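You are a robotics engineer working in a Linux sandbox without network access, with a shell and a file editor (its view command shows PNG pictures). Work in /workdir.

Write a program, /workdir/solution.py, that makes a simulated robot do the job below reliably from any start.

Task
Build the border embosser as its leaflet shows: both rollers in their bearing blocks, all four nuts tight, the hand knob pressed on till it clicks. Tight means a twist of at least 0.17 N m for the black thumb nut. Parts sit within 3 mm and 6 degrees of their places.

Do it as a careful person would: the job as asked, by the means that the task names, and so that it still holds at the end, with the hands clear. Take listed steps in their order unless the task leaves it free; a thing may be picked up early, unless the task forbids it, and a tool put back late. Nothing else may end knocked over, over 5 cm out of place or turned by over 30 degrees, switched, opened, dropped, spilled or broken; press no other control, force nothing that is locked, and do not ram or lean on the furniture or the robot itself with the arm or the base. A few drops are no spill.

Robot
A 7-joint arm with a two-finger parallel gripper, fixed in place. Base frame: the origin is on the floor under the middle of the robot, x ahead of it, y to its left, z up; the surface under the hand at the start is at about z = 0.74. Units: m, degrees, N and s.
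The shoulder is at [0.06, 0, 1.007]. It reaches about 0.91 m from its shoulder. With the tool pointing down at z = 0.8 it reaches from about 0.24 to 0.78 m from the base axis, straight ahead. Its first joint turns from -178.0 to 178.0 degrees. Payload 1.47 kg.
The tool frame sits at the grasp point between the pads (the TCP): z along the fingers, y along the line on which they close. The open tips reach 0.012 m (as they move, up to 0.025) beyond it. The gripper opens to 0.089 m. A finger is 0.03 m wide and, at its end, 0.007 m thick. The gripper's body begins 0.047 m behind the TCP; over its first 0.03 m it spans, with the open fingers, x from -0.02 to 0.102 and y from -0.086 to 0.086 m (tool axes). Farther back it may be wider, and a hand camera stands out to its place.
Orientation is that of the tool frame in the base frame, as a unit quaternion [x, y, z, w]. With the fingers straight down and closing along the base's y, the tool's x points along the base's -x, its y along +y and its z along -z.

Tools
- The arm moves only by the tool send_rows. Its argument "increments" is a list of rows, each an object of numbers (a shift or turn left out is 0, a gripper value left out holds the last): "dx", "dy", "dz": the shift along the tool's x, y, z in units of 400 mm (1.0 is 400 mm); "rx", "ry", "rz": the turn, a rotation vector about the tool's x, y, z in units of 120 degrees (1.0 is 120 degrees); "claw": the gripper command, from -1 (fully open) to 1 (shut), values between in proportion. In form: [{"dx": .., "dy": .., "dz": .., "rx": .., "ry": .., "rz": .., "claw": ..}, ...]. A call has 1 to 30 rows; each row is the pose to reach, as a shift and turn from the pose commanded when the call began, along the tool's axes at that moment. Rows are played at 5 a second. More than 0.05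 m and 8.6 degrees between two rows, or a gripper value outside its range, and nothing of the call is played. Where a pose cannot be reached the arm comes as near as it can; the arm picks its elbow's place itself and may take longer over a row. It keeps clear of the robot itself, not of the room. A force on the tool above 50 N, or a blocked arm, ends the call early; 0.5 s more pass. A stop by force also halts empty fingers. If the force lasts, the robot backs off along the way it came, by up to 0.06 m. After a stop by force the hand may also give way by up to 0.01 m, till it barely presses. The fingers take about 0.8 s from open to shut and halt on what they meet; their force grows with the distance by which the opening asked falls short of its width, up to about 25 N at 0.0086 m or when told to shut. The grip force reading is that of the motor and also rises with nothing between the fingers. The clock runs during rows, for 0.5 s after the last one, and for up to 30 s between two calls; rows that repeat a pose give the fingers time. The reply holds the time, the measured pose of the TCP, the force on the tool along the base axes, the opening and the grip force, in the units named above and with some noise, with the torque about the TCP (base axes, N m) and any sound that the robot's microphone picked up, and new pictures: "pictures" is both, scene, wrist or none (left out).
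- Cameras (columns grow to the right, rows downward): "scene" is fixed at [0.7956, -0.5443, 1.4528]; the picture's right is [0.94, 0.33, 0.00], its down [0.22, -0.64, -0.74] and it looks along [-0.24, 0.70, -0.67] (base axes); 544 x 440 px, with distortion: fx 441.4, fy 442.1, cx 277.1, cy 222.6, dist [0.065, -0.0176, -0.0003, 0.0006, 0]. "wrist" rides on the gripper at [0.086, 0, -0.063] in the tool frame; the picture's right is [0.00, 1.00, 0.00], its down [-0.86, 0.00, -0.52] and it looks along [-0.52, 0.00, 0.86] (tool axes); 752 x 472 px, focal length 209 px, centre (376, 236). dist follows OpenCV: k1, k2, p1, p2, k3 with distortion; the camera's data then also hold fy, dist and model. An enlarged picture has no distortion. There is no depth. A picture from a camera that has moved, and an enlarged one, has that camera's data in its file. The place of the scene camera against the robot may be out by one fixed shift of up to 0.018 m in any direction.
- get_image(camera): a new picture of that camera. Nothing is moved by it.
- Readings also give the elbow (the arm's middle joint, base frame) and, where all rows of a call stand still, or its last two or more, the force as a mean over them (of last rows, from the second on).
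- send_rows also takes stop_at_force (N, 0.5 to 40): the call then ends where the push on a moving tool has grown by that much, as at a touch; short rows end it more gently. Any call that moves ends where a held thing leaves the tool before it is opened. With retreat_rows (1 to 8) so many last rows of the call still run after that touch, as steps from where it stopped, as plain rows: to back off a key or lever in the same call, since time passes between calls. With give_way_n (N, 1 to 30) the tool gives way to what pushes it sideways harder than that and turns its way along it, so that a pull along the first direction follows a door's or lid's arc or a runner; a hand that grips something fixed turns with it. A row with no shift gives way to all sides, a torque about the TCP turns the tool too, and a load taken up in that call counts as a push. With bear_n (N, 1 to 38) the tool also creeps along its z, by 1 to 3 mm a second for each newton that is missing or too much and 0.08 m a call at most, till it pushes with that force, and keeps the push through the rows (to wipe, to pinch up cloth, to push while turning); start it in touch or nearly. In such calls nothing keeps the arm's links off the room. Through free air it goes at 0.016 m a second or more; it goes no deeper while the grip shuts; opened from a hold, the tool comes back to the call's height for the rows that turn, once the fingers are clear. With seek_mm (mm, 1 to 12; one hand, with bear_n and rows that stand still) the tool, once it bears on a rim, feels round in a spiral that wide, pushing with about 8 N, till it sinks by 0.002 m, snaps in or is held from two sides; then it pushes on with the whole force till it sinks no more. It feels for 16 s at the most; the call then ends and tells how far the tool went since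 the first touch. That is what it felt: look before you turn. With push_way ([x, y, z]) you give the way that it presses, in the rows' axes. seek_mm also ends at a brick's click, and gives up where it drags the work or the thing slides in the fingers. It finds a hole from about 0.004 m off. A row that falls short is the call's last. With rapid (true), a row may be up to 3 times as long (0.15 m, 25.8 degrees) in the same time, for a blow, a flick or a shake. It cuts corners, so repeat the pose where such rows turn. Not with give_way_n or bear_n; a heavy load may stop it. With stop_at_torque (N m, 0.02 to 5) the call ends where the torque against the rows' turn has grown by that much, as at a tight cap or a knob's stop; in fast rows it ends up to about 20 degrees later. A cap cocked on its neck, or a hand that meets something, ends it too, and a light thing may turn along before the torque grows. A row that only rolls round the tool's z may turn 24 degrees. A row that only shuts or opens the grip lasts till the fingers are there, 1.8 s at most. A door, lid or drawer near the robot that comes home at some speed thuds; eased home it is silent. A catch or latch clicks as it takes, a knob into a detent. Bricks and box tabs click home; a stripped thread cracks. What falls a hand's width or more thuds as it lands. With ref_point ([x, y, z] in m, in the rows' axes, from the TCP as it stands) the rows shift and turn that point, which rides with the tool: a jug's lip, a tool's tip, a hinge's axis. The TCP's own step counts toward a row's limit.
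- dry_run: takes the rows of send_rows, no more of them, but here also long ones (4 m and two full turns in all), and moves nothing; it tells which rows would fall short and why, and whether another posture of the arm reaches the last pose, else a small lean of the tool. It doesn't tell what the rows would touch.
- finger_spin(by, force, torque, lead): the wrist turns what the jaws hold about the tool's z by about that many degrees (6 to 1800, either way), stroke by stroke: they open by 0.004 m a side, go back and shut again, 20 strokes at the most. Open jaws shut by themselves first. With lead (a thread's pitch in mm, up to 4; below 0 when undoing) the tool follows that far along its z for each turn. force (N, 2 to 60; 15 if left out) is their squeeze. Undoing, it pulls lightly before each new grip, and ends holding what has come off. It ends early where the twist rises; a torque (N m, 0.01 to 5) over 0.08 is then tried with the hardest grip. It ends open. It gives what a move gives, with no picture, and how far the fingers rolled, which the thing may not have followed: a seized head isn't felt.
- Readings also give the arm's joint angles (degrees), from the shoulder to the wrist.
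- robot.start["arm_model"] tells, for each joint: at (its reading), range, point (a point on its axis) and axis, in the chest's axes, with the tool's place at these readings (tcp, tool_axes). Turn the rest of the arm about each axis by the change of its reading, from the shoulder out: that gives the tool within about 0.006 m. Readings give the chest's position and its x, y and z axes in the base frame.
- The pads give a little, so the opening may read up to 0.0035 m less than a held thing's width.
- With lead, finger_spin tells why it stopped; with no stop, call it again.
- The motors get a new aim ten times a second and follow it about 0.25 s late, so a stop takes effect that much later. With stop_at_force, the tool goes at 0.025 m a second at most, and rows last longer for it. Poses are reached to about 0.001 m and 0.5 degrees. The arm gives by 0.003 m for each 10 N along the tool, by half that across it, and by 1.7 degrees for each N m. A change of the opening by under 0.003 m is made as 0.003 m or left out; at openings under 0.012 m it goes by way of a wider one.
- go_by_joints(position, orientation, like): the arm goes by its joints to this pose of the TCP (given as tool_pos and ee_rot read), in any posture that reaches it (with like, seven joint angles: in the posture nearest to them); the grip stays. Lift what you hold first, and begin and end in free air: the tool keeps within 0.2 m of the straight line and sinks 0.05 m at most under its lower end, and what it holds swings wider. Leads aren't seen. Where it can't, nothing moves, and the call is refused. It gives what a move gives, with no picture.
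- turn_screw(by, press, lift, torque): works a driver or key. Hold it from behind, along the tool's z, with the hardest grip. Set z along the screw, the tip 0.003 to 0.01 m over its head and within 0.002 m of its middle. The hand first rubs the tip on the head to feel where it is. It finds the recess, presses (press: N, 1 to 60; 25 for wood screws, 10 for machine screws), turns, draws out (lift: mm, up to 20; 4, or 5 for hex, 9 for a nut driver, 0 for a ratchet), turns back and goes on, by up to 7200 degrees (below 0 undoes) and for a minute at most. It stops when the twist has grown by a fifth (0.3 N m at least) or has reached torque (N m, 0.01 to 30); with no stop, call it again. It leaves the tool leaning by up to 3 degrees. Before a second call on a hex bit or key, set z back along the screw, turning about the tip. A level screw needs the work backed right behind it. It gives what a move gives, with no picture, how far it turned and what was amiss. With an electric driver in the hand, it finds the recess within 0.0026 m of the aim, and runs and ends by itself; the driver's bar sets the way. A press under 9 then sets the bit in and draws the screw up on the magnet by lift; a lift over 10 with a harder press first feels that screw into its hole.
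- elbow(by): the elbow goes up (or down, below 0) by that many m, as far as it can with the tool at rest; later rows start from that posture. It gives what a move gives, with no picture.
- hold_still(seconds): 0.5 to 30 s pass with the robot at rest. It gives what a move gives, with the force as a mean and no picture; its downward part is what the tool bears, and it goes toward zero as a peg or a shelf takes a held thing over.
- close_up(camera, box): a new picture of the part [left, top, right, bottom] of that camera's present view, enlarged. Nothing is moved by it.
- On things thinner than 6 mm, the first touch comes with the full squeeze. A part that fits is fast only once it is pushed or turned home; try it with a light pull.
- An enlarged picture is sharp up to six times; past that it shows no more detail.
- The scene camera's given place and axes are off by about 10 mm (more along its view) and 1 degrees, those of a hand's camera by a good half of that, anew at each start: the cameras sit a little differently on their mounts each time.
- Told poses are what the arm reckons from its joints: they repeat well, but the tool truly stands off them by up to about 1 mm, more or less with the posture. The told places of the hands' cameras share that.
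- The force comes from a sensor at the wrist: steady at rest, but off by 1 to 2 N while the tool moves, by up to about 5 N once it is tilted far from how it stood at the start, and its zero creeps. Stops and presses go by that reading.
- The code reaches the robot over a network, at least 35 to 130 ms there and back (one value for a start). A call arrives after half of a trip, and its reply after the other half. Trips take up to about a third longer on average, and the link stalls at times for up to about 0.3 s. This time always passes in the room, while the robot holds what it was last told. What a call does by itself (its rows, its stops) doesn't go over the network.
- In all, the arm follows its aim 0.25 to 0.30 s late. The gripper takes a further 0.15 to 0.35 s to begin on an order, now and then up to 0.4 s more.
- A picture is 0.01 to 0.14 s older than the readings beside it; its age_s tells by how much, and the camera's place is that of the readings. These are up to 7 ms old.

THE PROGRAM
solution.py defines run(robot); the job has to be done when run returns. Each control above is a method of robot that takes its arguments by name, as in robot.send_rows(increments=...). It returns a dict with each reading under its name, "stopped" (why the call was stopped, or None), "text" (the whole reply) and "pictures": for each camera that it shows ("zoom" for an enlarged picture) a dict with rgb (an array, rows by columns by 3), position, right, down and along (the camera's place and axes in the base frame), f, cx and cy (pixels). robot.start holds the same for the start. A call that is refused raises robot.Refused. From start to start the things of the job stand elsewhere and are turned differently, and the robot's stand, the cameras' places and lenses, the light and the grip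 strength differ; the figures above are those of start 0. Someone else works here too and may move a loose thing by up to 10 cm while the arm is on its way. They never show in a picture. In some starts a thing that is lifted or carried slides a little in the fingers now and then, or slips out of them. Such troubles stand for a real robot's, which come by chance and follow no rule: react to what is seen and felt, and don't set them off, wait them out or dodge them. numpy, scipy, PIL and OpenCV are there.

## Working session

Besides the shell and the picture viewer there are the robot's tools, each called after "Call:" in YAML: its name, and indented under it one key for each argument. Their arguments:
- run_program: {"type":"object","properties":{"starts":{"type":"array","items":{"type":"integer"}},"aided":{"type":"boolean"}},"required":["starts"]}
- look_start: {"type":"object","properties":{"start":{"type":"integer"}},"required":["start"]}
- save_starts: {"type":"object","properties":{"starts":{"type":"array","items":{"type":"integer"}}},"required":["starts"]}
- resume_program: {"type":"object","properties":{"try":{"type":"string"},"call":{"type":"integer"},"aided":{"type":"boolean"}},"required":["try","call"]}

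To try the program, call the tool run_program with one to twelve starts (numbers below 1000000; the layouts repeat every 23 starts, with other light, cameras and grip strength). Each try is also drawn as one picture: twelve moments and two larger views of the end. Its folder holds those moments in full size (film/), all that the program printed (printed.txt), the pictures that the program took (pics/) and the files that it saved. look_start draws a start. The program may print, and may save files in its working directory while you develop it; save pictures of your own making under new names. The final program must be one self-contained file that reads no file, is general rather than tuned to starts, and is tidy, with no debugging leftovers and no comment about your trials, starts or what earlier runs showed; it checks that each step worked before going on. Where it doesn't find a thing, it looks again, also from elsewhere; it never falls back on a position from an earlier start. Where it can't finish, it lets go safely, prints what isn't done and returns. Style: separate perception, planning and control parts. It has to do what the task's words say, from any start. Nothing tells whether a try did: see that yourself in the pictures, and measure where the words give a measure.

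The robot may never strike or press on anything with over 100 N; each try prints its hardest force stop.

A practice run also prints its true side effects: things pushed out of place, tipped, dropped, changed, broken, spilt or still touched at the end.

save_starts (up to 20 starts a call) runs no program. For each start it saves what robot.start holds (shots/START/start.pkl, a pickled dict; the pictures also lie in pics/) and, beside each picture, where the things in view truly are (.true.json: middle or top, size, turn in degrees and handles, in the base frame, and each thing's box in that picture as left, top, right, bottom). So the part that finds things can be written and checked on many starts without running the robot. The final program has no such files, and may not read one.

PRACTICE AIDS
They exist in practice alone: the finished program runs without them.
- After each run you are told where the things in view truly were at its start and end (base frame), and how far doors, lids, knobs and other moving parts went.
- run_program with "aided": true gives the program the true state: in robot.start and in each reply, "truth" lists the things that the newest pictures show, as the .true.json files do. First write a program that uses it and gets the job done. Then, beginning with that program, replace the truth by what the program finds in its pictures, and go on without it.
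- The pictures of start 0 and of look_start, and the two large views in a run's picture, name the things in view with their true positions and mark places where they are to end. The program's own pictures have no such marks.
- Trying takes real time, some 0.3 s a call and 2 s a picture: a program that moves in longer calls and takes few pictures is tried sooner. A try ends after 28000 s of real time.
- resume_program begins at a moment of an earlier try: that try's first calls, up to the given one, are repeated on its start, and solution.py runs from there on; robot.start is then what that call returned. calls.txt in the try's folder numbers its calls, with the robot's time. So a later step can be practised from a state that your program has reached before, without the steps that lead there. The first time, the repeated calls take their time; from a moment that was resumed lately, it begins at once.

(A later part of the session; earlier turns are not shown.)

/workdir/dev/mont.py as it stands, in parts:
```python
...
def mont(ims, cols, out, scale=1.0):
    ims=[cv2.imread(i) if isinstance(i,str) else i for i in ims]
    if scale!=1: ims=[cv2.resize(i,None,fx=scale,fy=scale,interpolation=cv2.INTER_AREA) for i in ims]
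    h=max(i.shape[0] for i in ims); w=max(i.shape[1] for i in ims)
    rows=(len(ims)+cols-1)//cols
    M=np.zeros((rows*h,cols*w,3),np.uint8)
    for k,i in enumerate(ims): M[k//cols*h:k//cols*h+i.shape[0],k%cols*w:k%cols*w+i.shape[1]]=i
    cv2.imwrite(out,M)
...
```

```bash
cd /workdir; grep -v "^go" runs/005_start5/printed.txt | head -42; grep "^go" runs/005_start5/printed.txt | head -8
```

```text
time_s: 3.1
tool_pos: [0.4002, 0.2701, 1.0002]
ee_rot: [0.924, 0.384, -0.001, -0.002]
ft_force: [0.0, -0.4, 0.2]
moment: [0.05, 0.0, 0.0]
grip_width: 0.0887
grip_force: 0.2
joint angles: [35.8, -7.8, 2.4, 120.0, 0.6, 67.9, -7.2]
elbow: [0.069, 0.009, 1.3039]
chest position: [0.0, 0.0001, 1.0071]
chest axes: [[1.0, 0.0, 0.0], [0.0, 1.0, 0.0], [0.0, 0.0, 1.0]]
dict_keys(['stopped', 'text', 'taken', 'truth', 'pictures'])
base [29.9, 6.1, 1.5, 113.8, -0.3, 60.0, 106.2]
base [26.8, 12.8, 6.7, 108.3, -1.5, 58.9, 48.7]
base [28.6, -8.3, 7.1, 143.7, 0.7, 19.4, 0.1]
base [38.5, 22.7, 5.4, 91.7, -8.5, 73.3, -38.9]
base [37.5, -1.1, 13.2, 124.4, -17.8, 54.0, -95.0]
base [30.4, 5.9, 5.2, 103.6, -0.6, 60.6, 0.3]
blue [47.8, 20.9, 6.1, 101.8, -2.5, 57.1, 97.8]
blue [37.0, 8.3, 19.9, 128.5, -7.7, 22.0, 5.8]
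blue [44.6, 22.6, 29.6, 100.7, -25.5, 63.0, -72.4]
white [1.7, 97.0, 115.4, 114.3, -90.2, 114.7, -175.5]
white [1.7, 96.9, 115.2, 114.3, -90.2, 114.7, -175.4]
white [19.3, 88.3, 112.7, 113.1, -86.6, 119.8, -36.9]
black [12.1, 97.4, 115.4, 113.2, -91.0, 114.9, -175.3]
black [12.1, 97.3, 115.3, 113.2, -91.0, 114.9, -175.2]
black [31.5, 89.1, 112.3, 106.7, -90.6, 120.5, -40.9]
bridge [2.8, 107.9, 121.8, 131.4, -86.1, 123.8, -175.5]
bridge [8.9, 115.9, 127.2, 131.5, -91.1, 133.1, -175.3]
bridge [12.9, 81.8, 113.7, 131.0, -73.5, 112.4, -28.3]
feed [-41.0, 117.5, 126.1, 145.8, -78.9, 131.4, -175.6]
feed [-40.8, 117.2, 126.0, 145.9, -78.8, 131.4, -175.6]
feed [-38.3, 74.5, 115.0, 140.9, -66.4, 103.5, -26.3]
knob [-47.6, 117.7, 129.6, 138.5, -84.0, 135.4, -175.5]
knob [-47.5, 117.6, 129.6, 138.6, -83.8, 135.4, -175.5]
knob [-44.5, 75.3, 114.5, 133.6, -68.2, 107.4, -28.4]
nut [-61.8, 105.6, 119.4, 131.6, -85.7, 120.8, -175.4]
nut [-57.6, 111.9, 123.3, 131.6, -89.3, 127.7, -175.5]
nut [-47.6, 81.7, 110.3, 124.3, -77.6, 112.1, -32.0]
spacer [-63.5, 99.0, 115.1, 122.0, -87.9, 114.5, -175.5]
spacer [-63.5, 98.9, 115.1, 122.0, -87.9, 114.5, -175.5]
spacer [-45.1, 87.8, 111.2, 113.9, -86.4, 118.3, -36.5]
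go [0.4831 0.2573 0.9414] err mm [-0.1417 -0.5953  0.56  ] deg [-0.1605 -0.0218 -0.1708] F [0.1, -0.1, -0.1] w 0.0887 0.1 t 7.5 None
go [0.4998 0.287  0.9243] err mm [ 0.2502  0.071  -0.02  ] deg [0.1282 0.0992 0.0768] F [-0.2, 0.2, 0.0] w 0.0887 0.2 t 10.5 None
go [0.4507 0.2781 0.9244] err mm [-0.479  -0.0105 -0.4956] deg [-0.3387 -0.5574 -0.3799] F [0.3, -0.2, 0.0] w 0.0887 0.0 t 13.3 None
go [0.4779 0.3559 0.9327] err mm [ 0.472   0.0337 -0.0787] deg [ 0.4345  0.3948 -0.0384] F [-0.1, -0.1, 0.1] w 0.0887 0.0 t 16.3 None
go [0.3931 0.3305 0.9406] err mm [-0.2322  0.3107 -0.5252] deg [-0.2045 -0.0054  0.4132] F [0.4, 0.1, -0.3] w 0.0887 0.0 t 19.5 None
go [0.507  0.3182 1.0205] err mm [-0.1375 -0.4301  0.6745] deg [-0.1005  0.0909  0.0761] F [0.3, -0.2, -0.1] w 0.0887 0.1 t 24.1 None
go [0.3958 0.448  0.8964] err mm [ 0.357  0.578 -0.04 ] deg [ 0.3199 -0.1261 -0.0554] F [0.3, -0.4, -0.1] w 0.0887 0.0 t 27.5 None
go [0.3579 0.4585 0.8955] err mm [ 0.164  -0.0119 -0.1692] deg [-0.3254 -0.3366 -0.1325] F [0.3, -0.2, 0.0] w 0.0887 0.0 t 31.5 None
```

```bash
cd /workdir; cat > dev/load.py <<'EOF'
import pickle, numpy as np
np.set_printoptions(precision=4,suppress=True,linewidth=200)
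def zooms(path):
    log=pickle.load(open(path,'rb')); out=[]
    for tag,o in log:
        if 'tool_pos' in o: last=o
        if tag.startswith('zoom'): out.append((tag.split()[-1],o['pictures']['zoom'],last))
    return out,log
EOF
python3 - <<'EOF'
import sys; sys.path.insert(0,'dev')
from load import *; from mont import mont
Z,log=zooms('runs/005_start5/log.pkl')
seen={}
for t,o in log:
    for a in o.get('truth',[]): seen[a['name']]=a
for k in seen: 
    if k.split()[0] in('purple','teal','embosser') or 'bearing' not in k: print(seen[k])
print([(i,z[0]) for i,z in enumerate(Z)])
mont([Z[i][1]['rgb'][:,:,::-1] for i in [6,8,9,11,12,14,15,17]],2,'view/m.png')
mont([Z[i][1]['rgb'][:,:,::-1] for i in [18,20,21,23,26,29,30,32]],2,'view/m2.png')
EOF
```

```text
{'name': 'black rubber roller', 'centre': [0.697, 0.159, 0.761], 'size': [0.029, 0.029, 0.138], 'yaw': -135.0, 'tilt': 90, 'foot_top_z': [0.746, 0.775]}
{'name': 'gold pattern roller', 'centre': [0.653, 0.104, 0.761], 'size': [0.029, 0.029, 0.155], 'yaw': -136.0, 'tilt': 90, 'foot_top_z': [0.746, 0.775]}
{'name': 'silver feed plate', 'centre': [0.346, 0.182, 0.753], 'size': [0.098, 0.05, 0.014], 'yaw': -155.0, 'tilt': 0, 'foot_top_z': [0.746, 0.76]}
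{'name': 'cream bridge', 'centre': [0.163, 0.375, 0.762], 'size': [0.138, 0.078, 0.016], 'yaw': -45.0, 'tilt': 0, 'foot_top_z': [0.754, 0.77]}
{'name': 'red spacer', 'centre': [0.673, -0.107, 0.747], 'size': [0.016, 0.016, 0.014], 'yaw': -118.0, 'tilt': 0, 'foot_top_z': [0.74, 0.754]}
{'name': 'black thumb nut', 'centre': [0.468, 0.016, 0.753], 'size': [0.025, 0.025, 0.015], 'yaw': -55.0, 'tilt': 0, 'foot_top_z': [0.746, 0.761]}
[(0, 'base'), (1, 'base'), (2, 'base'), (3, 'base'), (4, 'base'), (5, 'base'), (6, 'blue'), (7, 'blue'), (8, 'blue'), (9, 'white'), (10, 'white'), (11, 'white'), (12, 'black'), (13, 'black'), (14, 'black'), (15, 'bridge'), (16, 'bridge'), (17, 'bridge'), (18, 'feed'), (19, 'feed'), (20, 'feed'), (21, 'knob'), (22, 'knob'), (23, 'knob'), (24, 'nut'), (25, 'nut'), (26, 'nut'), (27, 'spacer'), (28, 'spacer'), (29, 'spacer'), (30, 'gold'), (31, 'gold'), (32, 'gold'), (33, 'rubber'), (34, 'rubber'), (35, 'rubber')]
```

View /workdir/view/m.png

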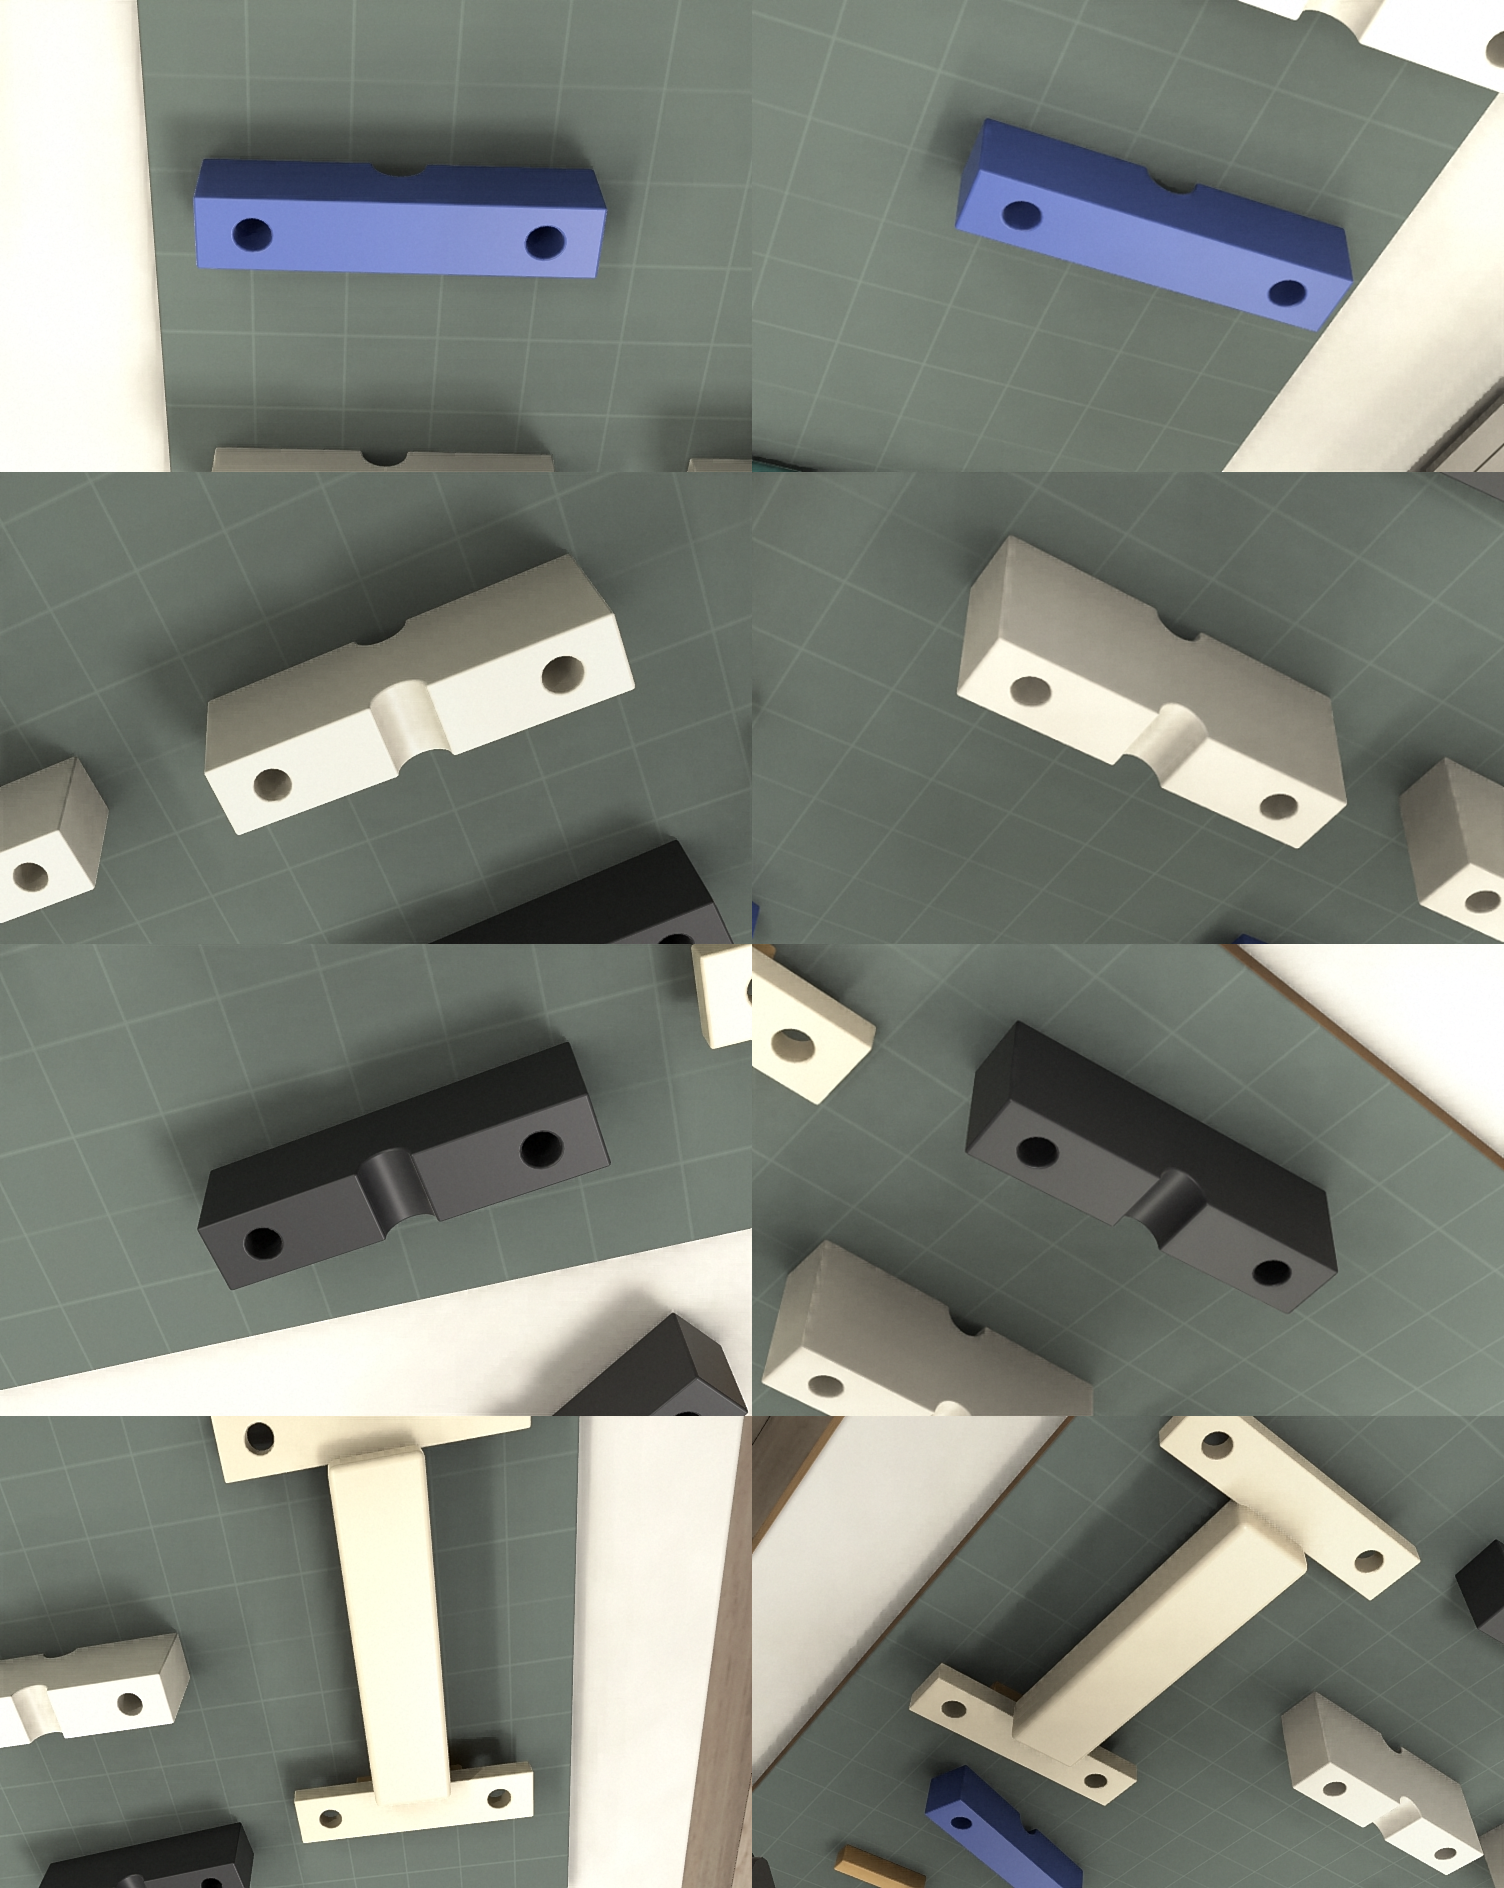

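View /workdir/view/m2.png

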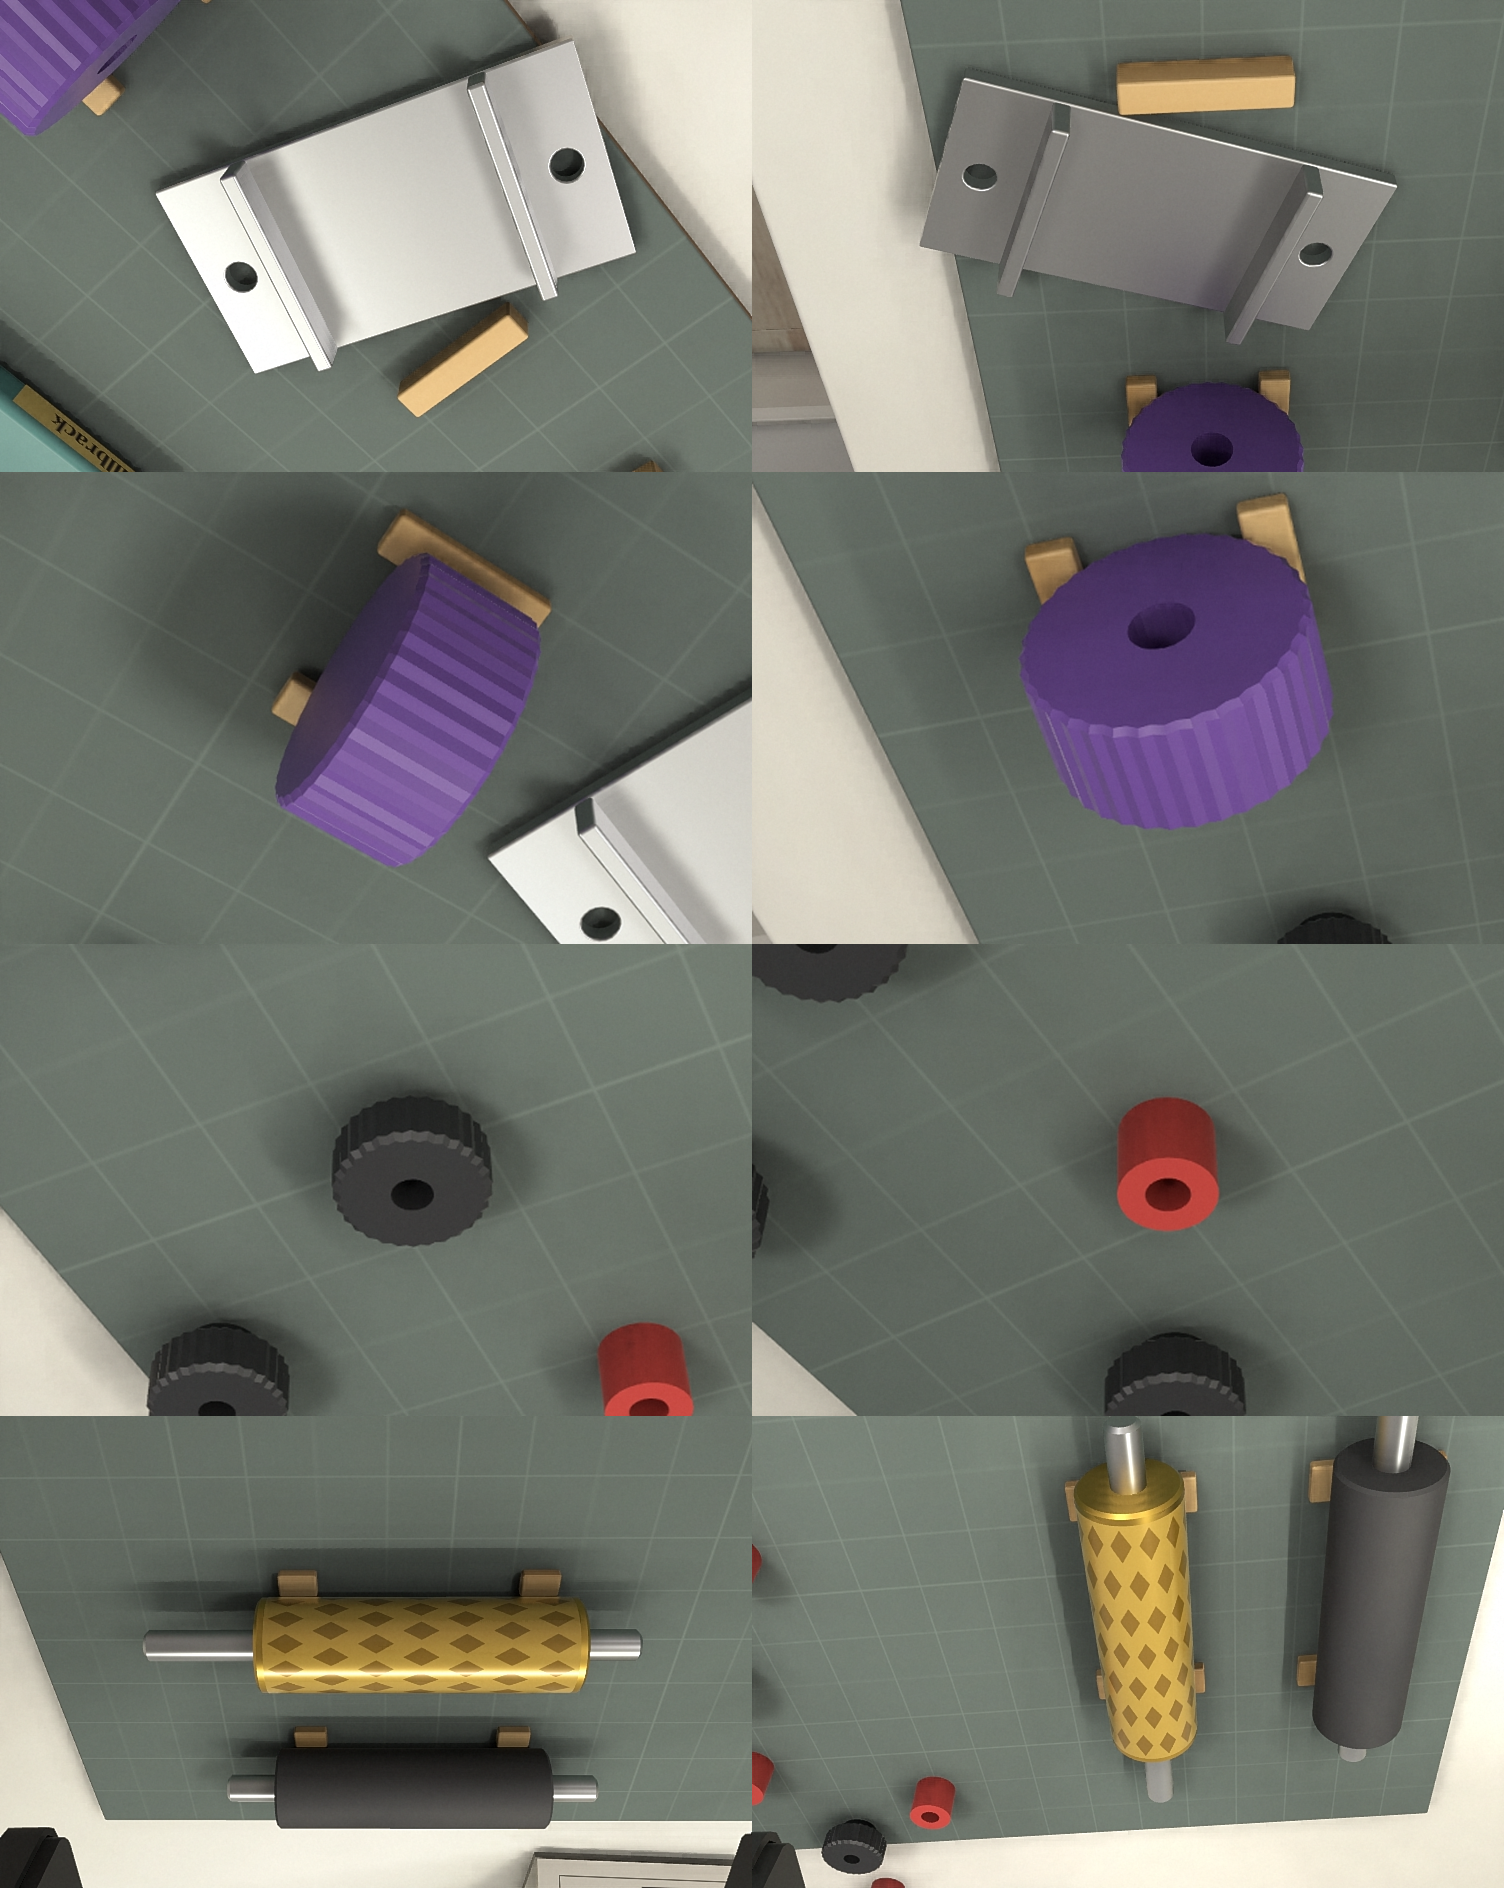

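```bash
cd /workdir; python3 - <<'EOF'
import sys; sys.path.insert(0,'dev')
from load import *
from scipy.spatial.transform import Rotation as Rot
Z,log=zooms('runs/005_start5/log.pkl')
np.set_printoptions(precision=2)
for k,z,o in Z[:24]:
    w=o['pictures']['wrist']
    Rt=Rot.from_quat(o['ee_rot']).as_matrix(); C=np.c_[w['right'],w['down'],w['along']]
    print(k,Rt.T@(w['position']-o['tool_pos'])*1000, (z['position']-w['position'])*1000, Rot.from_matrix(Rt.T@C).as_euler('zyx',degrees=True), 'world', (w['position']-o['tool_pos']-Rt@[0.086,0,-0.0645])*1000, o['joint angles'][6])
EOF
ls -la --time-style=full-iso runs/005_start5 | head; ls --time-style=full-iso -l runs/005_start5/pics | sed -n '2p;$p'
```

```text
base [ 86.25  -0.83 -64.56] [0. 0. 0.] [ 89.91 -31.16   0.01] world [ 0.87 -0.02  0.06] 106.2
base [ 86.78  -0.25 -64.79] [ 0.   0.  -0.1] [ 90.03 -31.11   0.02] world [0.82 0.04 0.29] 48.7
base [ 87.24   0.46 -64.32] [0.1 0.1 0. ] [ 90.03 -31.2    0.08] world [1.24 0.32 0.37] 0.1
base [ 86.38   0.45 -64.81] [ 0.  -0.1  0. ] [ 89.93 -31.17   0.01] world [0.48 0.39 0.24] -38.9
base [ 85.08   0.12 -64.58] [0.1 0.  0. ] [ 89.98 -31.14  -0.02] world [ 0.84 -0.24  0.31] -95.0
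base [ 87.     0.4  -64.34] [0.1 0.  0. ] [ 90.02 -31.13   0.07] world [1.06 0.26 0.02] 0.3
blue [ 86.69  -1.04 -64.59] [0. 0. 0.] [ 89.94 -31.06  -0.09] world [1.22 0.29 0.09] 97.8
blue [ 87.24   0.34 -64.29] [0.1 0.  0. ] [ 89.95 -31.17   0.07] world [0.95 0.85 0.27] 5.8
blue [ 85.62   0.19 -64.72] [0.1 0.  0. ] [ 89.89 -31.11  -0.06] world [0.37 0.04 0.29] -72.4
white [ 86.2   -0.56 -64.2 ] [-0.3  0.  -0.3] [ 90.   -31.19  -0.04] world [ 0.61  0.01 -0.26] -175.5
white [ 85.65  -0.56 -64.59] [0. 0. 0.] [ 89.97 -31.03  -0.02] world [0.41 0.51 0.14] -175.4
white [ 85.6    0.37 -64.21] [0. 0. 0.] [ 89.87 -31.17  -0.1 ] world [ 0.52  0.27 -0.21] -36.9
black [ 85.95  -0.78 -64.53] [-0.1 -0.1  0. ] [ 89.94 -31.12  -0.  ] world [0.66 0.41 0.08] -175.3
black [ 86.04  -1.19 -64.55] [0. 0. 0.] [ 89.96 -31.11  -0.09] world [1.07 0.51 0.13] -175.2
black [ 84.96   0.39 -64.89] [0. 0. 0.] [ 90.   -31.05   0.04] world [0.95 0.35 0.6 ] -40.9
bridge [ 86.2   -0.73 -64.92] [-0.1  0.1  0.1] [ 89.95 -31.05  -0.07] world [0.7  0.24 0.45] -175.5
bridge [ 86.05  -0.7  -64.21] [ 0.  -0.1  0. ] [ 89.86 -31.12  -0.1 ] world [ 0.61  0.38 -0.26] -175.3
bridge [ 85.2    0.37 -64.75] [0. 0. 0.] [ 89.98 -31.06   0.02] world [0.76 0.3  0.41] -28.3
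feed [ 86.02  -0.34 -64.57] [-0.1 -0.3  0.2] [ 89.96 -31.13   0.02] world [0.34 0.   0.08] -175.6
feed [ 85.85  -0.56 -64.58] [ 0.  -0.1  0. ] [ 89.98 -31.12   0.06] world [0.54 0.19 0.1 ] -175.6
feed [ 85.73   0.67 -64.42] [0. 0. 0.] [ 89.96 -31.21  -0.04] world [ 0.69  0.24 -0.02] -26.3
knob [ 85.5   -0.63 -64.56] [-0.3  0.3  0.2] [ 90.06 -31.02   0.02] world [0.72 0.35 0.1 ] -175.5
knob [ 85.67  -0.59 -64.58] [0. 0. 0.] [ 89.91 -31.15   0.05] world [0.64 0.2  0.11] -175.5
knob [ 85.64   0.75 -64.54] [ 0.  -0.1  0. ] [ 89.93 -31.21  -0.02] world [0.82 0.09 0.11] -28.4
total 79296
drwxr-xr-x 4 agent agent     4096 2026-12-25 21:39:55.790204187 +0000 .
drwxr-xr-x 6 agent agent     4096 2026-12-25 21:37:42.662199321 +0000 ..
-rw-r--r-- 1 agent agent     1450 1970-01-01 00:00:00.000000000 +0000 calls.txt
drwxr-xr-x 2 agent agent     4096 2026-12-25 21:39:55.778204186 +0000 film
-rw-r--r-- 1 agent agent  1385173 1970-01-01 00:00:00.000000000 +0000 film.png
-rw-r--r-- 1 agent agent 79775230 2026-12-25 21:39:46.814203859 +0000 log.pkl
drwxr-xr-x 2 agent agent     4096 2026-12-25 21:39:46.702234174 +0000 pics
-rw-r--r-- 1 agent agent     7241 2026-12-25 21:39:46.194203836 +0000 printed.txt
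-rw-r--r-- 1 agent agent     3898 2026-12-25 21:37:42.665723218 +0000 solution.py
-rw-r--r-- 1 agent agent    275 1970-01-01 00:00:00.000000000 +0000 000_scene.json
-rw-r--r-- 1 agent agent 414770 1970-01-01 00:00:00.000000000 +0000 091_zoom.png
```

```bash
mkdir -p /workdir/src && cd /workdir && cat > src/00_head.py <<'EOF'
"""Builds the border embosser shown in its leaflet."""
import itertools
from dataclasses import dataclass, field

import cv2
import numpy as np
from scipy.spatial.transform import Rotation

MM = 1e-3
EOF
cat > src/10_geometry.py <<'EOF'
# ======================================================================================
# Geometry: poses are 4 x 4 matrices, lengths are metres, angles are degrees
# ======================================================================================
X, Y, Z = np.eye(3)


def unit(v):
    return v / (np.linalg.norm(v, axis=-1, keepdims=True) + 1e-12)


def pose(rotation=np.eye(3), position=(0, 0, 0)):
    T = np.eye(4)
    T[:3, :3], T[:3, 3] = rotation, position
    return T


def shift(*vector):
    return pose(position=np.ravel(vector))


def turn(axis, degrees):
    return pose(Rotation.from_rotvec(unit(np.asarray(axis, float)) * degrees, degrees=True).as_matrix())


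def twist(step):
    """The pose for a small step: a shift, then a rotation vector in radians."""
    return pose(Rotation.from_rotvec(step[3:]).as_matrix(), step[:3])


def untwist(T):
    return np.r_[T[:3, 3], Rotation.from_matrix(T[:3, :3]).as_rotvec()]


def inv(T):
    return pose(T[:3, :3].T, -T[:3, :3].T @ T[:3, 3])


def carry(T, points):
    return np.asarray(points) @ T[:3, :3].T + T[:3, 3]


def angle_between(a, b):
    return np.degrees(np.arccos(np.clip(unit(a) @ unit(b), -1, 1)))


def heading(v):
    return np.degrees(np.arctan2(v[1], v[0]))


def wrap(degrees):
    return (degrees + 180) % 360 - 180


def swing(a, b):
    """The smallest rotation that brings direction a onto direction b."""
    axis = np.cross(a, b)
    if np.linalg.norm(axis) < 1e-9:
        axis = np.cross(a, X if abs(unit(a)[0]) < 0.9 else Y)
    return turn(axis, angle_between(a, b))


def gap(A, B):
    """Distance and angle between two poses."""
    step = untwist(inv(A) @ B)
    return np.linalg.norm(step[:3]), np.degrees(np.linalg.norm(step[3:]))


def line_samples(a, b, spacing):
    count = max(2, int(np.linalg.norm(b - a) / spacing + 0.37))
    points = a + np.outer((np.arange(count) + 0.5) / count, b - a)
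    return points, np.tile(unit(b - a), (count, 1))


class Box:
    """A box along the axes of its part, given by its extents in millimetres."""

    def __init__(self, x, y, z, paint=None):
        self.low, self.high = np.sort(np.array([x, y, z], float) * MM, axis=1).T
        self.paint = paint

    def distance(self, points):
        out = np.maximum(self.low - points, points - self.high)
        return np.linalg.norm(np.maximum(out, 0), axis=-1) + np.minimum(out.max(-1), 0)

    def span(self, origin, rays, grow=0.0):
        """Where the rays from origin enter and leave the solid; they miss it where enter > leave."""
        rays = np.where(np.abs(rays) < 1e-12, 1e-12, rays)
        a, b = (self.low - grow - origin) / rays, (self.high + grow - origin) / rays
        return np.minimum(a, b).max(-1), np.maximum(a, b).min(-1)

    def corners(self):
        return np.array(list(itertools.product(*zip(self.low, self.high))))

    def edges(self, spacing):
        c = self.corners()
        return [line_samples(c[i], c[i + bit], spacing) for bit in (1, 2, 4) for i in range(8) if not i & bit]

    def outline(self, eye, spacing):
        return []


class Rod:
    """A cylinder along one axis of its part (0, 1 or 2), given in millimetres."""

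    def __init__(self, axis, ends, diameter, at=(0, 0), paint=None):
        self.axis, self.across = axis, [k for k in range(3) if k != axis]
        self.ends, self.radius, self.at = np.sort(ends) * MM, diameter * MM / 2, np.array(at) * MM
        self.paint = paint
        self.low, self.high = self.point(self.ends[0], -self.radius), self.point(self.ends[1], self.radius)

    def point(self, along, offset):
        offset = self.at + offset
        points = np.empty(offset.shape[:-1] + (3,))
        points[..., self.axis], points[..., self.across] = along, offset
        return points

    def distance(self, points):
        along = points[..., self.axis]
        a = np.maximum(self.ends[0] - along, along - self.ends[1])
        r = np.linalg.norm(points[..., self.across] - self.at, axis=-1) - self.radius
        return np.hypot(np.maximum(a, 0), np.maximum(r, 0)) + np.minimum(np.maximum(a, r), 0)

    def span(self, origin, rays, grow=0.0):
        o, d = origin[self.across] - self.at, rays[..., self.across]
        dd, od = (d * d).sum(-1) + 1e-18, d @ o
        disc = od ** 2 - dd * (o @ o - (self.radius + grow) ** 2)
        root = np.sqrt(np.maximum(disc, 0))
        along = np.where(np.abs(rays[..., self.axis]) < 1e-12, 1e-12, rays[..., self.axis])
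        a, b = (self.ends[0] - grow - origin[self.axis]) / along, (self.ends[1] + grow - origin[self.axis]) / along
        enter = np.maximum((-od - root) / dd, np.minimum(a, b))
        leave = np.minimum((-od + root) / dd, np.maximum(a, b))
        return enter, np.where(disc > 0, leave, -np.inf)

    def corners(self):
        return np.vstack([self.rim(end, self.radius / 4)[0] for end in self.ends])

    def rim(self, along, spacing):
        count = max(20, int(2 * np.pi * self.radius / spacing + 0.37))
        a = (np.arange(count) + 0.5) * 2 * np.pi / count
        tangents = np.zeros((count, 3))
        tangents[:, self.across] = np.c_[-np.sin(a), np.cos(a)]
        return self.point(along, self.radius * np.c_[np.cos(a), np.sin(a)]), tangents

    def edges(self, spacing):
        return [self.rim(end, spacing) for end in self.ends]

    def side_line(self, offset, spacing):
        return line_samples(self.point(self.ends[0], offset), self.point(self.ends[1], offset), spacing)

    def outline(self, eye, spacing):
        """The two lines along which the round side turns away from the eye."""
        to_eye = eye[self.across] - self.at
        cos = self.radius / np.linalg.norm(to_eye)
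        if cos >= 1:
            return []
        u = unit(to_eye)
        sideways = np.sqrt(1 - cos ** 2) * np.array([-u[1], u[0]])
        return [self.side_line(self.radius * (cos * u + s * sideways), spacing) for s in (-1, 1)]


class Shape:
    """A union of solids less its bores, with the edges that a camera can find on it."""

    def __init__(self, solids, bores=(), extra_edges=(), spacing=2.0):
        self.solids, self.bores, self.spacing = list(solids), list(bores), spacing * MM
        self.corners = np.vstack([s.corners() for s in self.solids])
        self.low, self.high = self.corners.min(0), self.corners.max(0)
        self.centre, self.radius = (self.low + self.high) / 2, np.linalg.norm(self.high - self.low) / 2
        curves = [c for s in self.solids for c in s.edges(self.spacing)]
        curves += [c for b in self.bores for c in b.edges(self.spacing / 2)] + list(extra_edges)
        points, tangents = (np.vstack(c) for c in zip(*curves))
        keep = self.is_crease(points, tangents)
        self.edge_points, self.edge_tangents = points[keep], tangents[keep]

    def distance(self, points):
        """Signed distance to the solids, with the bores counted as filled."""
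        return np.min([s.distance(points) for s in self.solids], axis=0)

    def contains(self, points):
        inside = self.distance(points) < 0
        for bore in self.bores:
            inside &= bore.distance(points) > 0
        return inside

    def is_crease(self, points, tangents):
        u = unit(np.cross(tangents, [0.31, 0.53, 0.79]))
        v = np.cross(tangents, u)
        ring = [points + 0.2 * MM * (np.cos(a) * u + np.sin(a) * v) for a in np.arange(16) * np.pi / 8]
        filled = self.contains(np.array(ring)).sum(0)
        return (filled > 1) & (filled < 15) & (np.abs(filled - 8) > 1)

    def first_hit(self, eye, rays, grow=0.0):
        """How far along each ray the shape is met (inf: never), and which solid is met."""
        holes = [b.span(eye, rays, 0.05 * MM - grow) for b in self.bores]
        hits = []
        for solid in self.solids:
            enter, leave = solid.span(eye, rays, grow)
            for hole_enter, hole_leave in holes:
                enter = np.where((hole_enter <= enter) & (enter < hole_leave), hole_leave, enter)
            hits.append(np.where((enter < leave) & (leave > 0), enter, np.inf))
        return np.min(hits, axis=0), np.argmin(hits, axis=0)

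    def hides(self, eye, points, grow):
        return self.first_hit(eye, points - eye, grow)[0] < 1

    def contour(self, eye):
        """Points and directions of all edges that show from the eye (in the shape's frame)."""
        lines = [c for s in self.solids for c in s.outline(eye, self.spacing)]
        points = np.vstack([self.edge_points] + [p for p, _ in lines])
        tangents = np.vstack([self.edge_tangents] + [t for _, t in lines])
        shows = ~self.hides(eye, points, -0.12 * MM)
        return points[shows], tangents[shows]
EOF
cat > src/30_edges.py <<'EOF'
# ======================================================================================
# Perception, part 1: fitting a known shape to the edges in pictures
# ======================================================================================
class View:
    """A picture with its pinhole camera. told is the camera pose that the robot reports."""

    def __init__(self, picture, mount_error=np.eye(4), tool=None, opening=None):
        axes = np.array([picture['right'], picture['down'], picture['along']], float).T
        self.told = pose(Rotation.from_matrix(axes).as_matrix(), picture['position'])
        self.camera = self.told @ mount_error
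        self.rgb, self.f = np.ascontiguousarray(picture['rgb']), picture['f']
        self.middle = np.array([picture['cx'], picture['cy']], float) - 0.5
        self.size = np.array(self.rgb.shape[1::-1])
        self.tool, self.opening = tool, opening
        self.tones = cv2.GaussianBlur(np.log(self.rgb.astype(np.float32) + 24), (0, 0), 0.7)
        self.screens = []

    @property
    def eye(self):
        return self.camera[:3, 3]

    def project(self, points):
        local = carry(inv(self.camera), points)
        depth = np.maximum(local[..., 2:], 1e-3)
        return self.middle + self.f * local[..., :2] / depth

    def rays(self, pixels):
        flat = (np.asarray(pixels, float) - self.middle) / self.f
        return np.concatenate([flat, np.ones_like(flat[..., :1])], -1) @ self.camera[:3, :3].T

    def on_level(self, pixels, height):
        """Where the rays through the pixels meet the horizontal plane at that height."""
        rays = self.rays(pixels)
        return self.eye + rays * ((height - self.eye[2]) / np.minimum(rays[..., 2:], -1e-3))

    def inside(self, pixels, margin=3):
        return ((pixels >= margin) & (pixels <= self.size - 1 - margin)).all(-1)

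    def pixel_size(self, point):
        return max(carry(inv(self.camera), point)[2], 0.02) / self.f

    def unscreened(self, points, others=()):
        """Which points neither the hand nor the other bodies (shape, pose) hide."""
        free = np.ones(len(points), bool)
        for shape, T in [*self.screens, *others]:
            back = inv(T)
            free &= ~shape.hides(carry(back, self.eye), carry(back, points), 0.8 * MM)
        return free


def sample(image, pixels):
    flat = pixels.reshape(len(pixels), -1, 2).astype(np.float32)
    values = cv2.remap(image, flat[..., 0], flat[..., 1], cv2.INTER_LINEAR, borderMode=cv2.BORDER_REPLICATE)
    return values.reshape(pixels.shape[:-1] + image.shape[2:])


class EdgeMatches:
    """The visible edge points of a shape in one view, each with the picture's edges found across it."""
    STEP, KEPT, FAINT = 0.5, 4, 0.022

    def __init__(self, view, shape, T, reach, others=()):
        self.view = view
        points, tangents = shape.contour(carry(inv(T), view.eye))
        world = carry(T, points)
        pixels = view.project(world)
        along = view.project(carry(T, points + 0.1 * MM * tangents)) - pixels
        keep = view.inside(pixels) & view.unscreened(world, others)
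        keep &= np.linalg.norm(along, axis=1) * view.pixel_size(carry(T, shape.centre)) > 0.02 * MM
        self.share = keep.mean() if len(keep) else 0.0
        self.keep, self.points, self.pixels, along = keep, points[keep], pixels[keep], unit(along[keep])
        self.normals = np.c_[-along[:, 1], along[:, 0]]
        self.offsets = self.strengths = np.zeros((0, self.KEPT))
        if keep.any():
            self._search(along, reach)

    def _search(self, along, reach):
        steps = np.arange(-np.ceil(reach) - 2, np.ceil(reach) + 2.01, self.STEP)
        line = self.pixels[:, None] + steps[:, None] * self.normals[:, None]
        profile = sum(sample(self.view.tones, line + k * along[:, None]) for k in (-2, -1, 0, 1, 2)) / 5
        slope = np.linalg.norm(profile[:, 2:] - profile[:, :-2], axis=2) / (2 * self.STEP * np.sqrt(3))
        before, at, after = slope[:, :-2], slope[:, 1:-1], slope[:, 2:]
        peaks = np.where((at >= before) & (at > after), at, 0)
        fine = steps[2:-2] + 0.5 * self.STEP * (before - after) / np.minimum(before - 2 * at + after, -1e-9)
        best = np.argsort(-peaks, axis=1)[:, :self.KEPT]
        peaks = np.take_along_axis(peaks, best, 1)
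        self.offsets = np.where(peaks > 0, np.take_along_axis(fine, best, 1), 1e3)
        rank = np.sqrt(peaks / (peaks[:, :1] + 1e-9))
        self.strengths = rank * peaks ** 2 / (peaks ** 2 + self.FAINT ** 2)

    def _likelihoods(self, T, sigma):
        moved = ((self.view.project(carry(T, self.points)) - self.pixels) * self.normals).sum(1)
        misses = self.offsets - moved[:, None]
        return misses, self.strengths * np.exp(-0.5 * (misses / sigma) ** 2)

    def support(self, T, sigma):
        return self._likelihoods(T, sigma)[1].max(1)

    def linearise(self, T, sigma):
        """Residuals in pixels, their weights, and their slopes for a step of the shape and of the camera."""
        misses, likely = self._likelihoods(T, sigma)
        total = likely.sum(1)
        residuals = (misses * likely).sum(1) / (total + 1e-9)
        to_camera = inv(self.view.camera) @ T
        local = carry(to_camera, self.points)
        pull = np.c_[self.normals, -(self.normals * local[:, :2]).sum(1) / local[:, 2]] * self.view.f / local[:, 2:]
        own = pull @ to_camera[:3, :3]
        return (residuals, total / (total + 0.15), np.c_[own, np.cross(self.points, own)],
                -np.c_[pull, np.cross(local, pull)])


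@dataclass
class Fit:
    pose: np.ndarray
    support: float      # the share of the visible edges that the pictures bear out
    share: float        # the share of the edges that are in view
    spread: np.ndarray  # covariance of the pose, in the shape's own axes


def fit_shape(views, shape, guess, reach, others=(), slack=(30 * MM, 30.0), anchor=None):
    """Moves the shape from the guess, by up to about reach, till its edges lie on those of the views.

    slack tells how far (shift, degrees; one value or three each) the pose may be from anchor (default: the guess).
    """
    T, anchor = guess.copy(), guess if anchor is None else anchor
    firm = np.diag(1 / np.r_[np.broadcast_to(slack[0], 3), np.radians(np.broadcast_to(slack[1], 3))] ** 2)
    stages = max(2, int(np.ceil(np.log2(reach / (0.3 * MM)))) + 1)
    for stage in range(stages):
        sigmas = [max(0.9, 0.5 * reach * 0.5 ** stage / v.pixel_size(carry(T, shape.centre))) for v in views]
        if stage == stages - 1:
            sigmas = [min(s, 1.1) for s in sigmas]
        matches = [EdgeMatches(v, shape, T, 2.5 * s + 1, others) for v, s in zip(views, sigmas)]
        for _ in range(5):
            normal, right = firm.copy(), -firm @ untwist(inv(anchor) @ T)
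            for match, sigma in zip(matches, sigmas):
                residuals, weights, slopes, _ = match.linearise(T, sigma)
                weighted = slopes.T * weights / (2 * sigma) ** 2
                normal += weighted @ slopes
                right += weighted @ residuals
            T = T @ twist(np.linalg.solve(normal, right))
    support = np.concatenate([m.support(T, max(1.2, 0.25 * MM / m.view.pixel_size(carry(T, shape.centre))))
                              for m in matches])
    return Fit(T, support.mean() if len(support) > 12 else 0.0, max(m.share for m in matches), np.linalg.inv(normal))
EOF
cat > dev/core.py <<'EOF'
import glob as _g, os as _o
for _f in sorted(_g.glob('/workdir/src/*.py')):
    exec(compile(open(_f).read(), _f, 'exec'), globals())
np.set_printoptions(precision=4,suppress=True,linewidth=200)
def draw(view, bodies, img=None, scale=1, colour=(0,255,0)):
    img = view.rgb[:,:,::-1].copy() if img is None else img
    if scale!=1: img=cv2.resize(img,None,fx=scale,fy=scale,interpolation=cv2.INTER_CUBIC)
    for shape,T in bodies:
        p,_=shape.contour(carry(inv(T),view.eye)); w=carry(T,p)
        w=w[carry(inv(view.camera),w)[:,2]>0.01]
        for u in view.project(w):
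            u=(u+0.5)*scale-0.5
            if np.abs(u).max()<5000: cv2.circle(img,(int(round(u[0]*16)),int(round(u[1]*16))),12,colour,-1,cv2.LINE_AA,4)
    return img
EOF
cat > dev/ba_sift.py <<'EOF'
import sys; sys.path.insert(0,'/workdir/dev')
from load import *; from core import *; from mont import mont
Z,log=zooms('runs/005_start5/log.pkl')
mont([Z[i][1]['rgb'][:,:,::-1] for i in [0,2,3,4]],2,'view/m.png')
EOF
python3 dev/ba_sift.py
```

```text
(no output)
```

View /workdir/view/m.png

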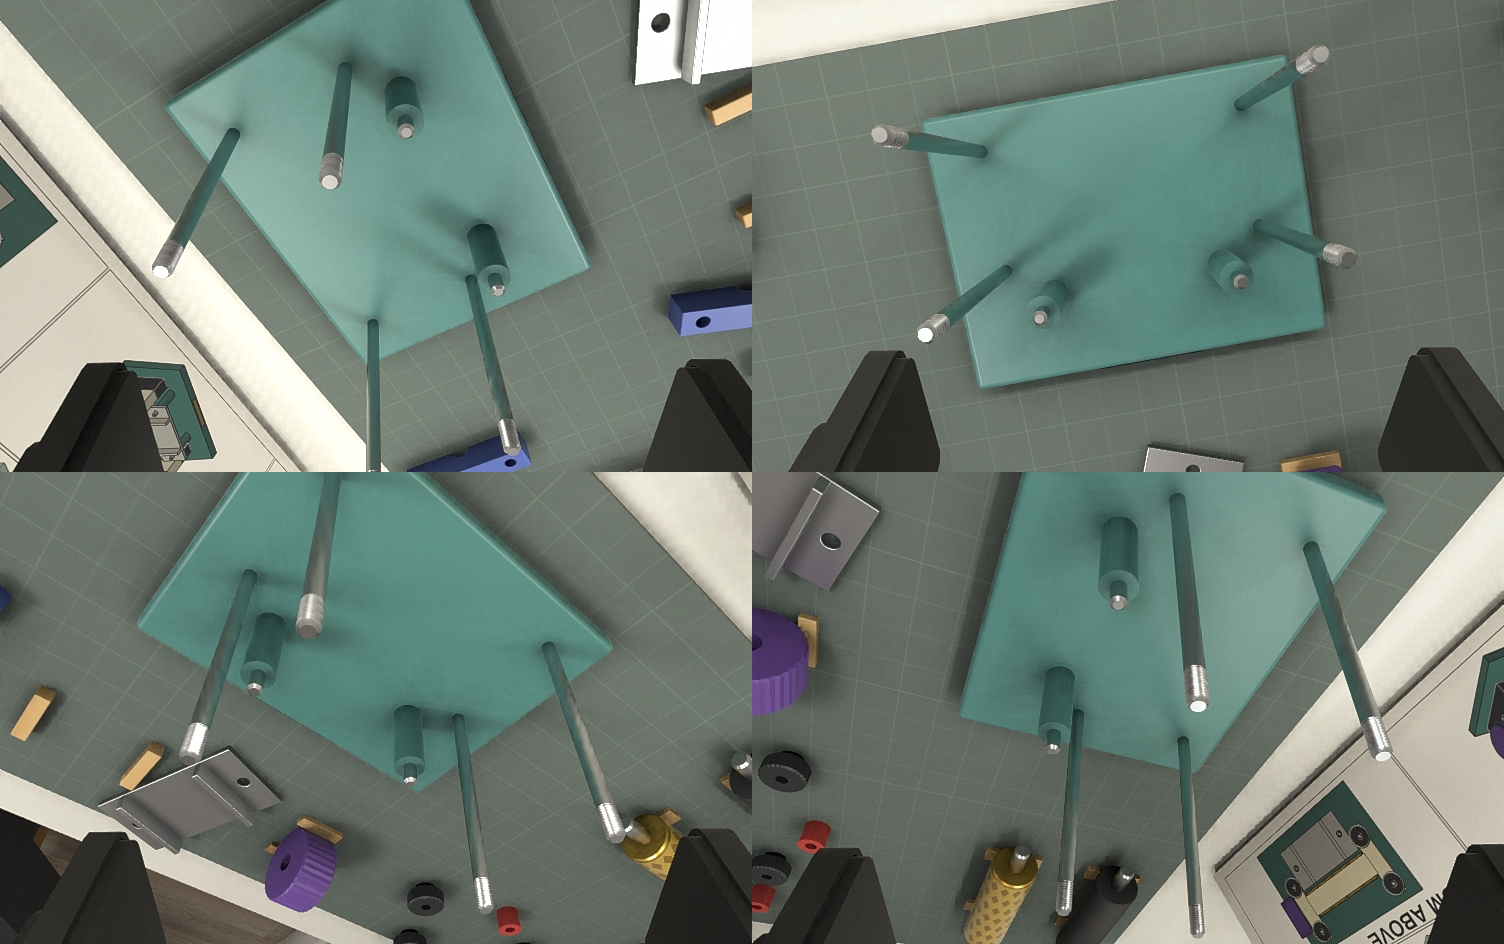

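```bash
cd /workdir; cat > dev/ba0.py <<'EOF'
import sys; sys.path.insert(0,'/workdir/dev')
from load import *; from core import *
from scipy.optimize import least_squares
Z_,log=zooms('runs/005_start5/log.pkl')
obs={0:((0,0),dict(tFR=(330,181),tBR=(161,271),tFL=(513,450),pR=(406,131),pL=(498,290),fFR=(345,66),fBR=(235,131),fFL=(471,278),fBL=(373,323),cBR=(168,104),cFL=(587,267),cBL=(366,362))),
2:((752,0),dict(tBL=(879,134),tBR=(1320,53),tFL=(925,334),tFR=(1348,258),pL=(1040,318),pR=(1241,282),fBL=(984,152),fBR=(1239,105),fFL=(1008,270),fFR=(1258,225),cBL=(923,122),cBR=(1284,56),cFL=(980,386),cFR=(1323,325))),
3:((0,472),dict(tBL=(310,630),tFL=(191,756),tFR=(486,906),tBR=(615,833),pL=(255,688),pR=(410,780),fFL=(250,573),fFR=(458,718),fBR=(547,647),cFL=(139,624),cBR=(610,647),cFR=(420,790))),
4:((752,472),dict(tFL=(1198,705),tBL=(1383,755),tFR=(1064,910),tBR=(1199,934),pL=(1119,602),pR=(1053,748),fFL=(1177,497),fBL=(1310,545),fFR=(1078,713),fBR=(1183,740),cBL=(1384,503),cFR=(962,714),cBR=(1196,772)))}
names=sorted({k for o in obs.values() for k in o[1]})
V={i:View(Z_[i][1]) for i in obs}
def res(x):
    E=twist(x[:6]); P=x[6:].reshape(-1,3); r=[]
    for i,(off,o) in obs.items():
        V[i].camera=V[i].told@E
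        for k,u in o.items(): r.append(V[i].project(P[names.index(k)])-(np.array(u)-off))
    return np.ravel(r)
x=np.r_[np.zeros(6),np.tile([0.47,0.3,0.8],len(names))]
s=least_squares(res,x,loss='soft_l1'); x=s.x
print('rms',np.std(s.fun),'E',x[:3]*1000,np.degrees(x[3:6]))
P=x[6:].reshape(-1,3); c=np.mean([P[names.index('t'+k)] for k in('FL','FR','BL','BR')],0); print(c)
B=shift(c[0],c[1],0.746)@turn(Z,-45)
for n,p in zip(names,carry(inv(B),P)): print(n,(p*1000).round(1))
EOF
python3 dev/ba0.py
```

```text
rms 0.8747778581633071 E [-5.424   2.134  13.7787] [-0.0663  0.1864  0.3411]
[0.481  0.3092 0.861 ]
cBL [-80.6  44.1  11.6]
cBR [79.9 43.3 14. ]
cFL [-79.9 -77.1  14.2]
cFR [ 79.7 -77.6  13.8]
fBL [-57.6  26.8  14.3]
fBR [57.4 26.2 15.9]
fFL [-57.5 -27.   14.1]
fFR [ 58.  -27.1  15.2]
pL [-38.2 -41.2  57. ]
pR [ 38.2 -41.3  56.9]
tBL [-57.3  26.8 115.6]
tBR [ 57.2  26.9 114.7]
tFL [-57.2 -26.8 114.9]
tFR [ 57.2 -26.9 114.6]
```

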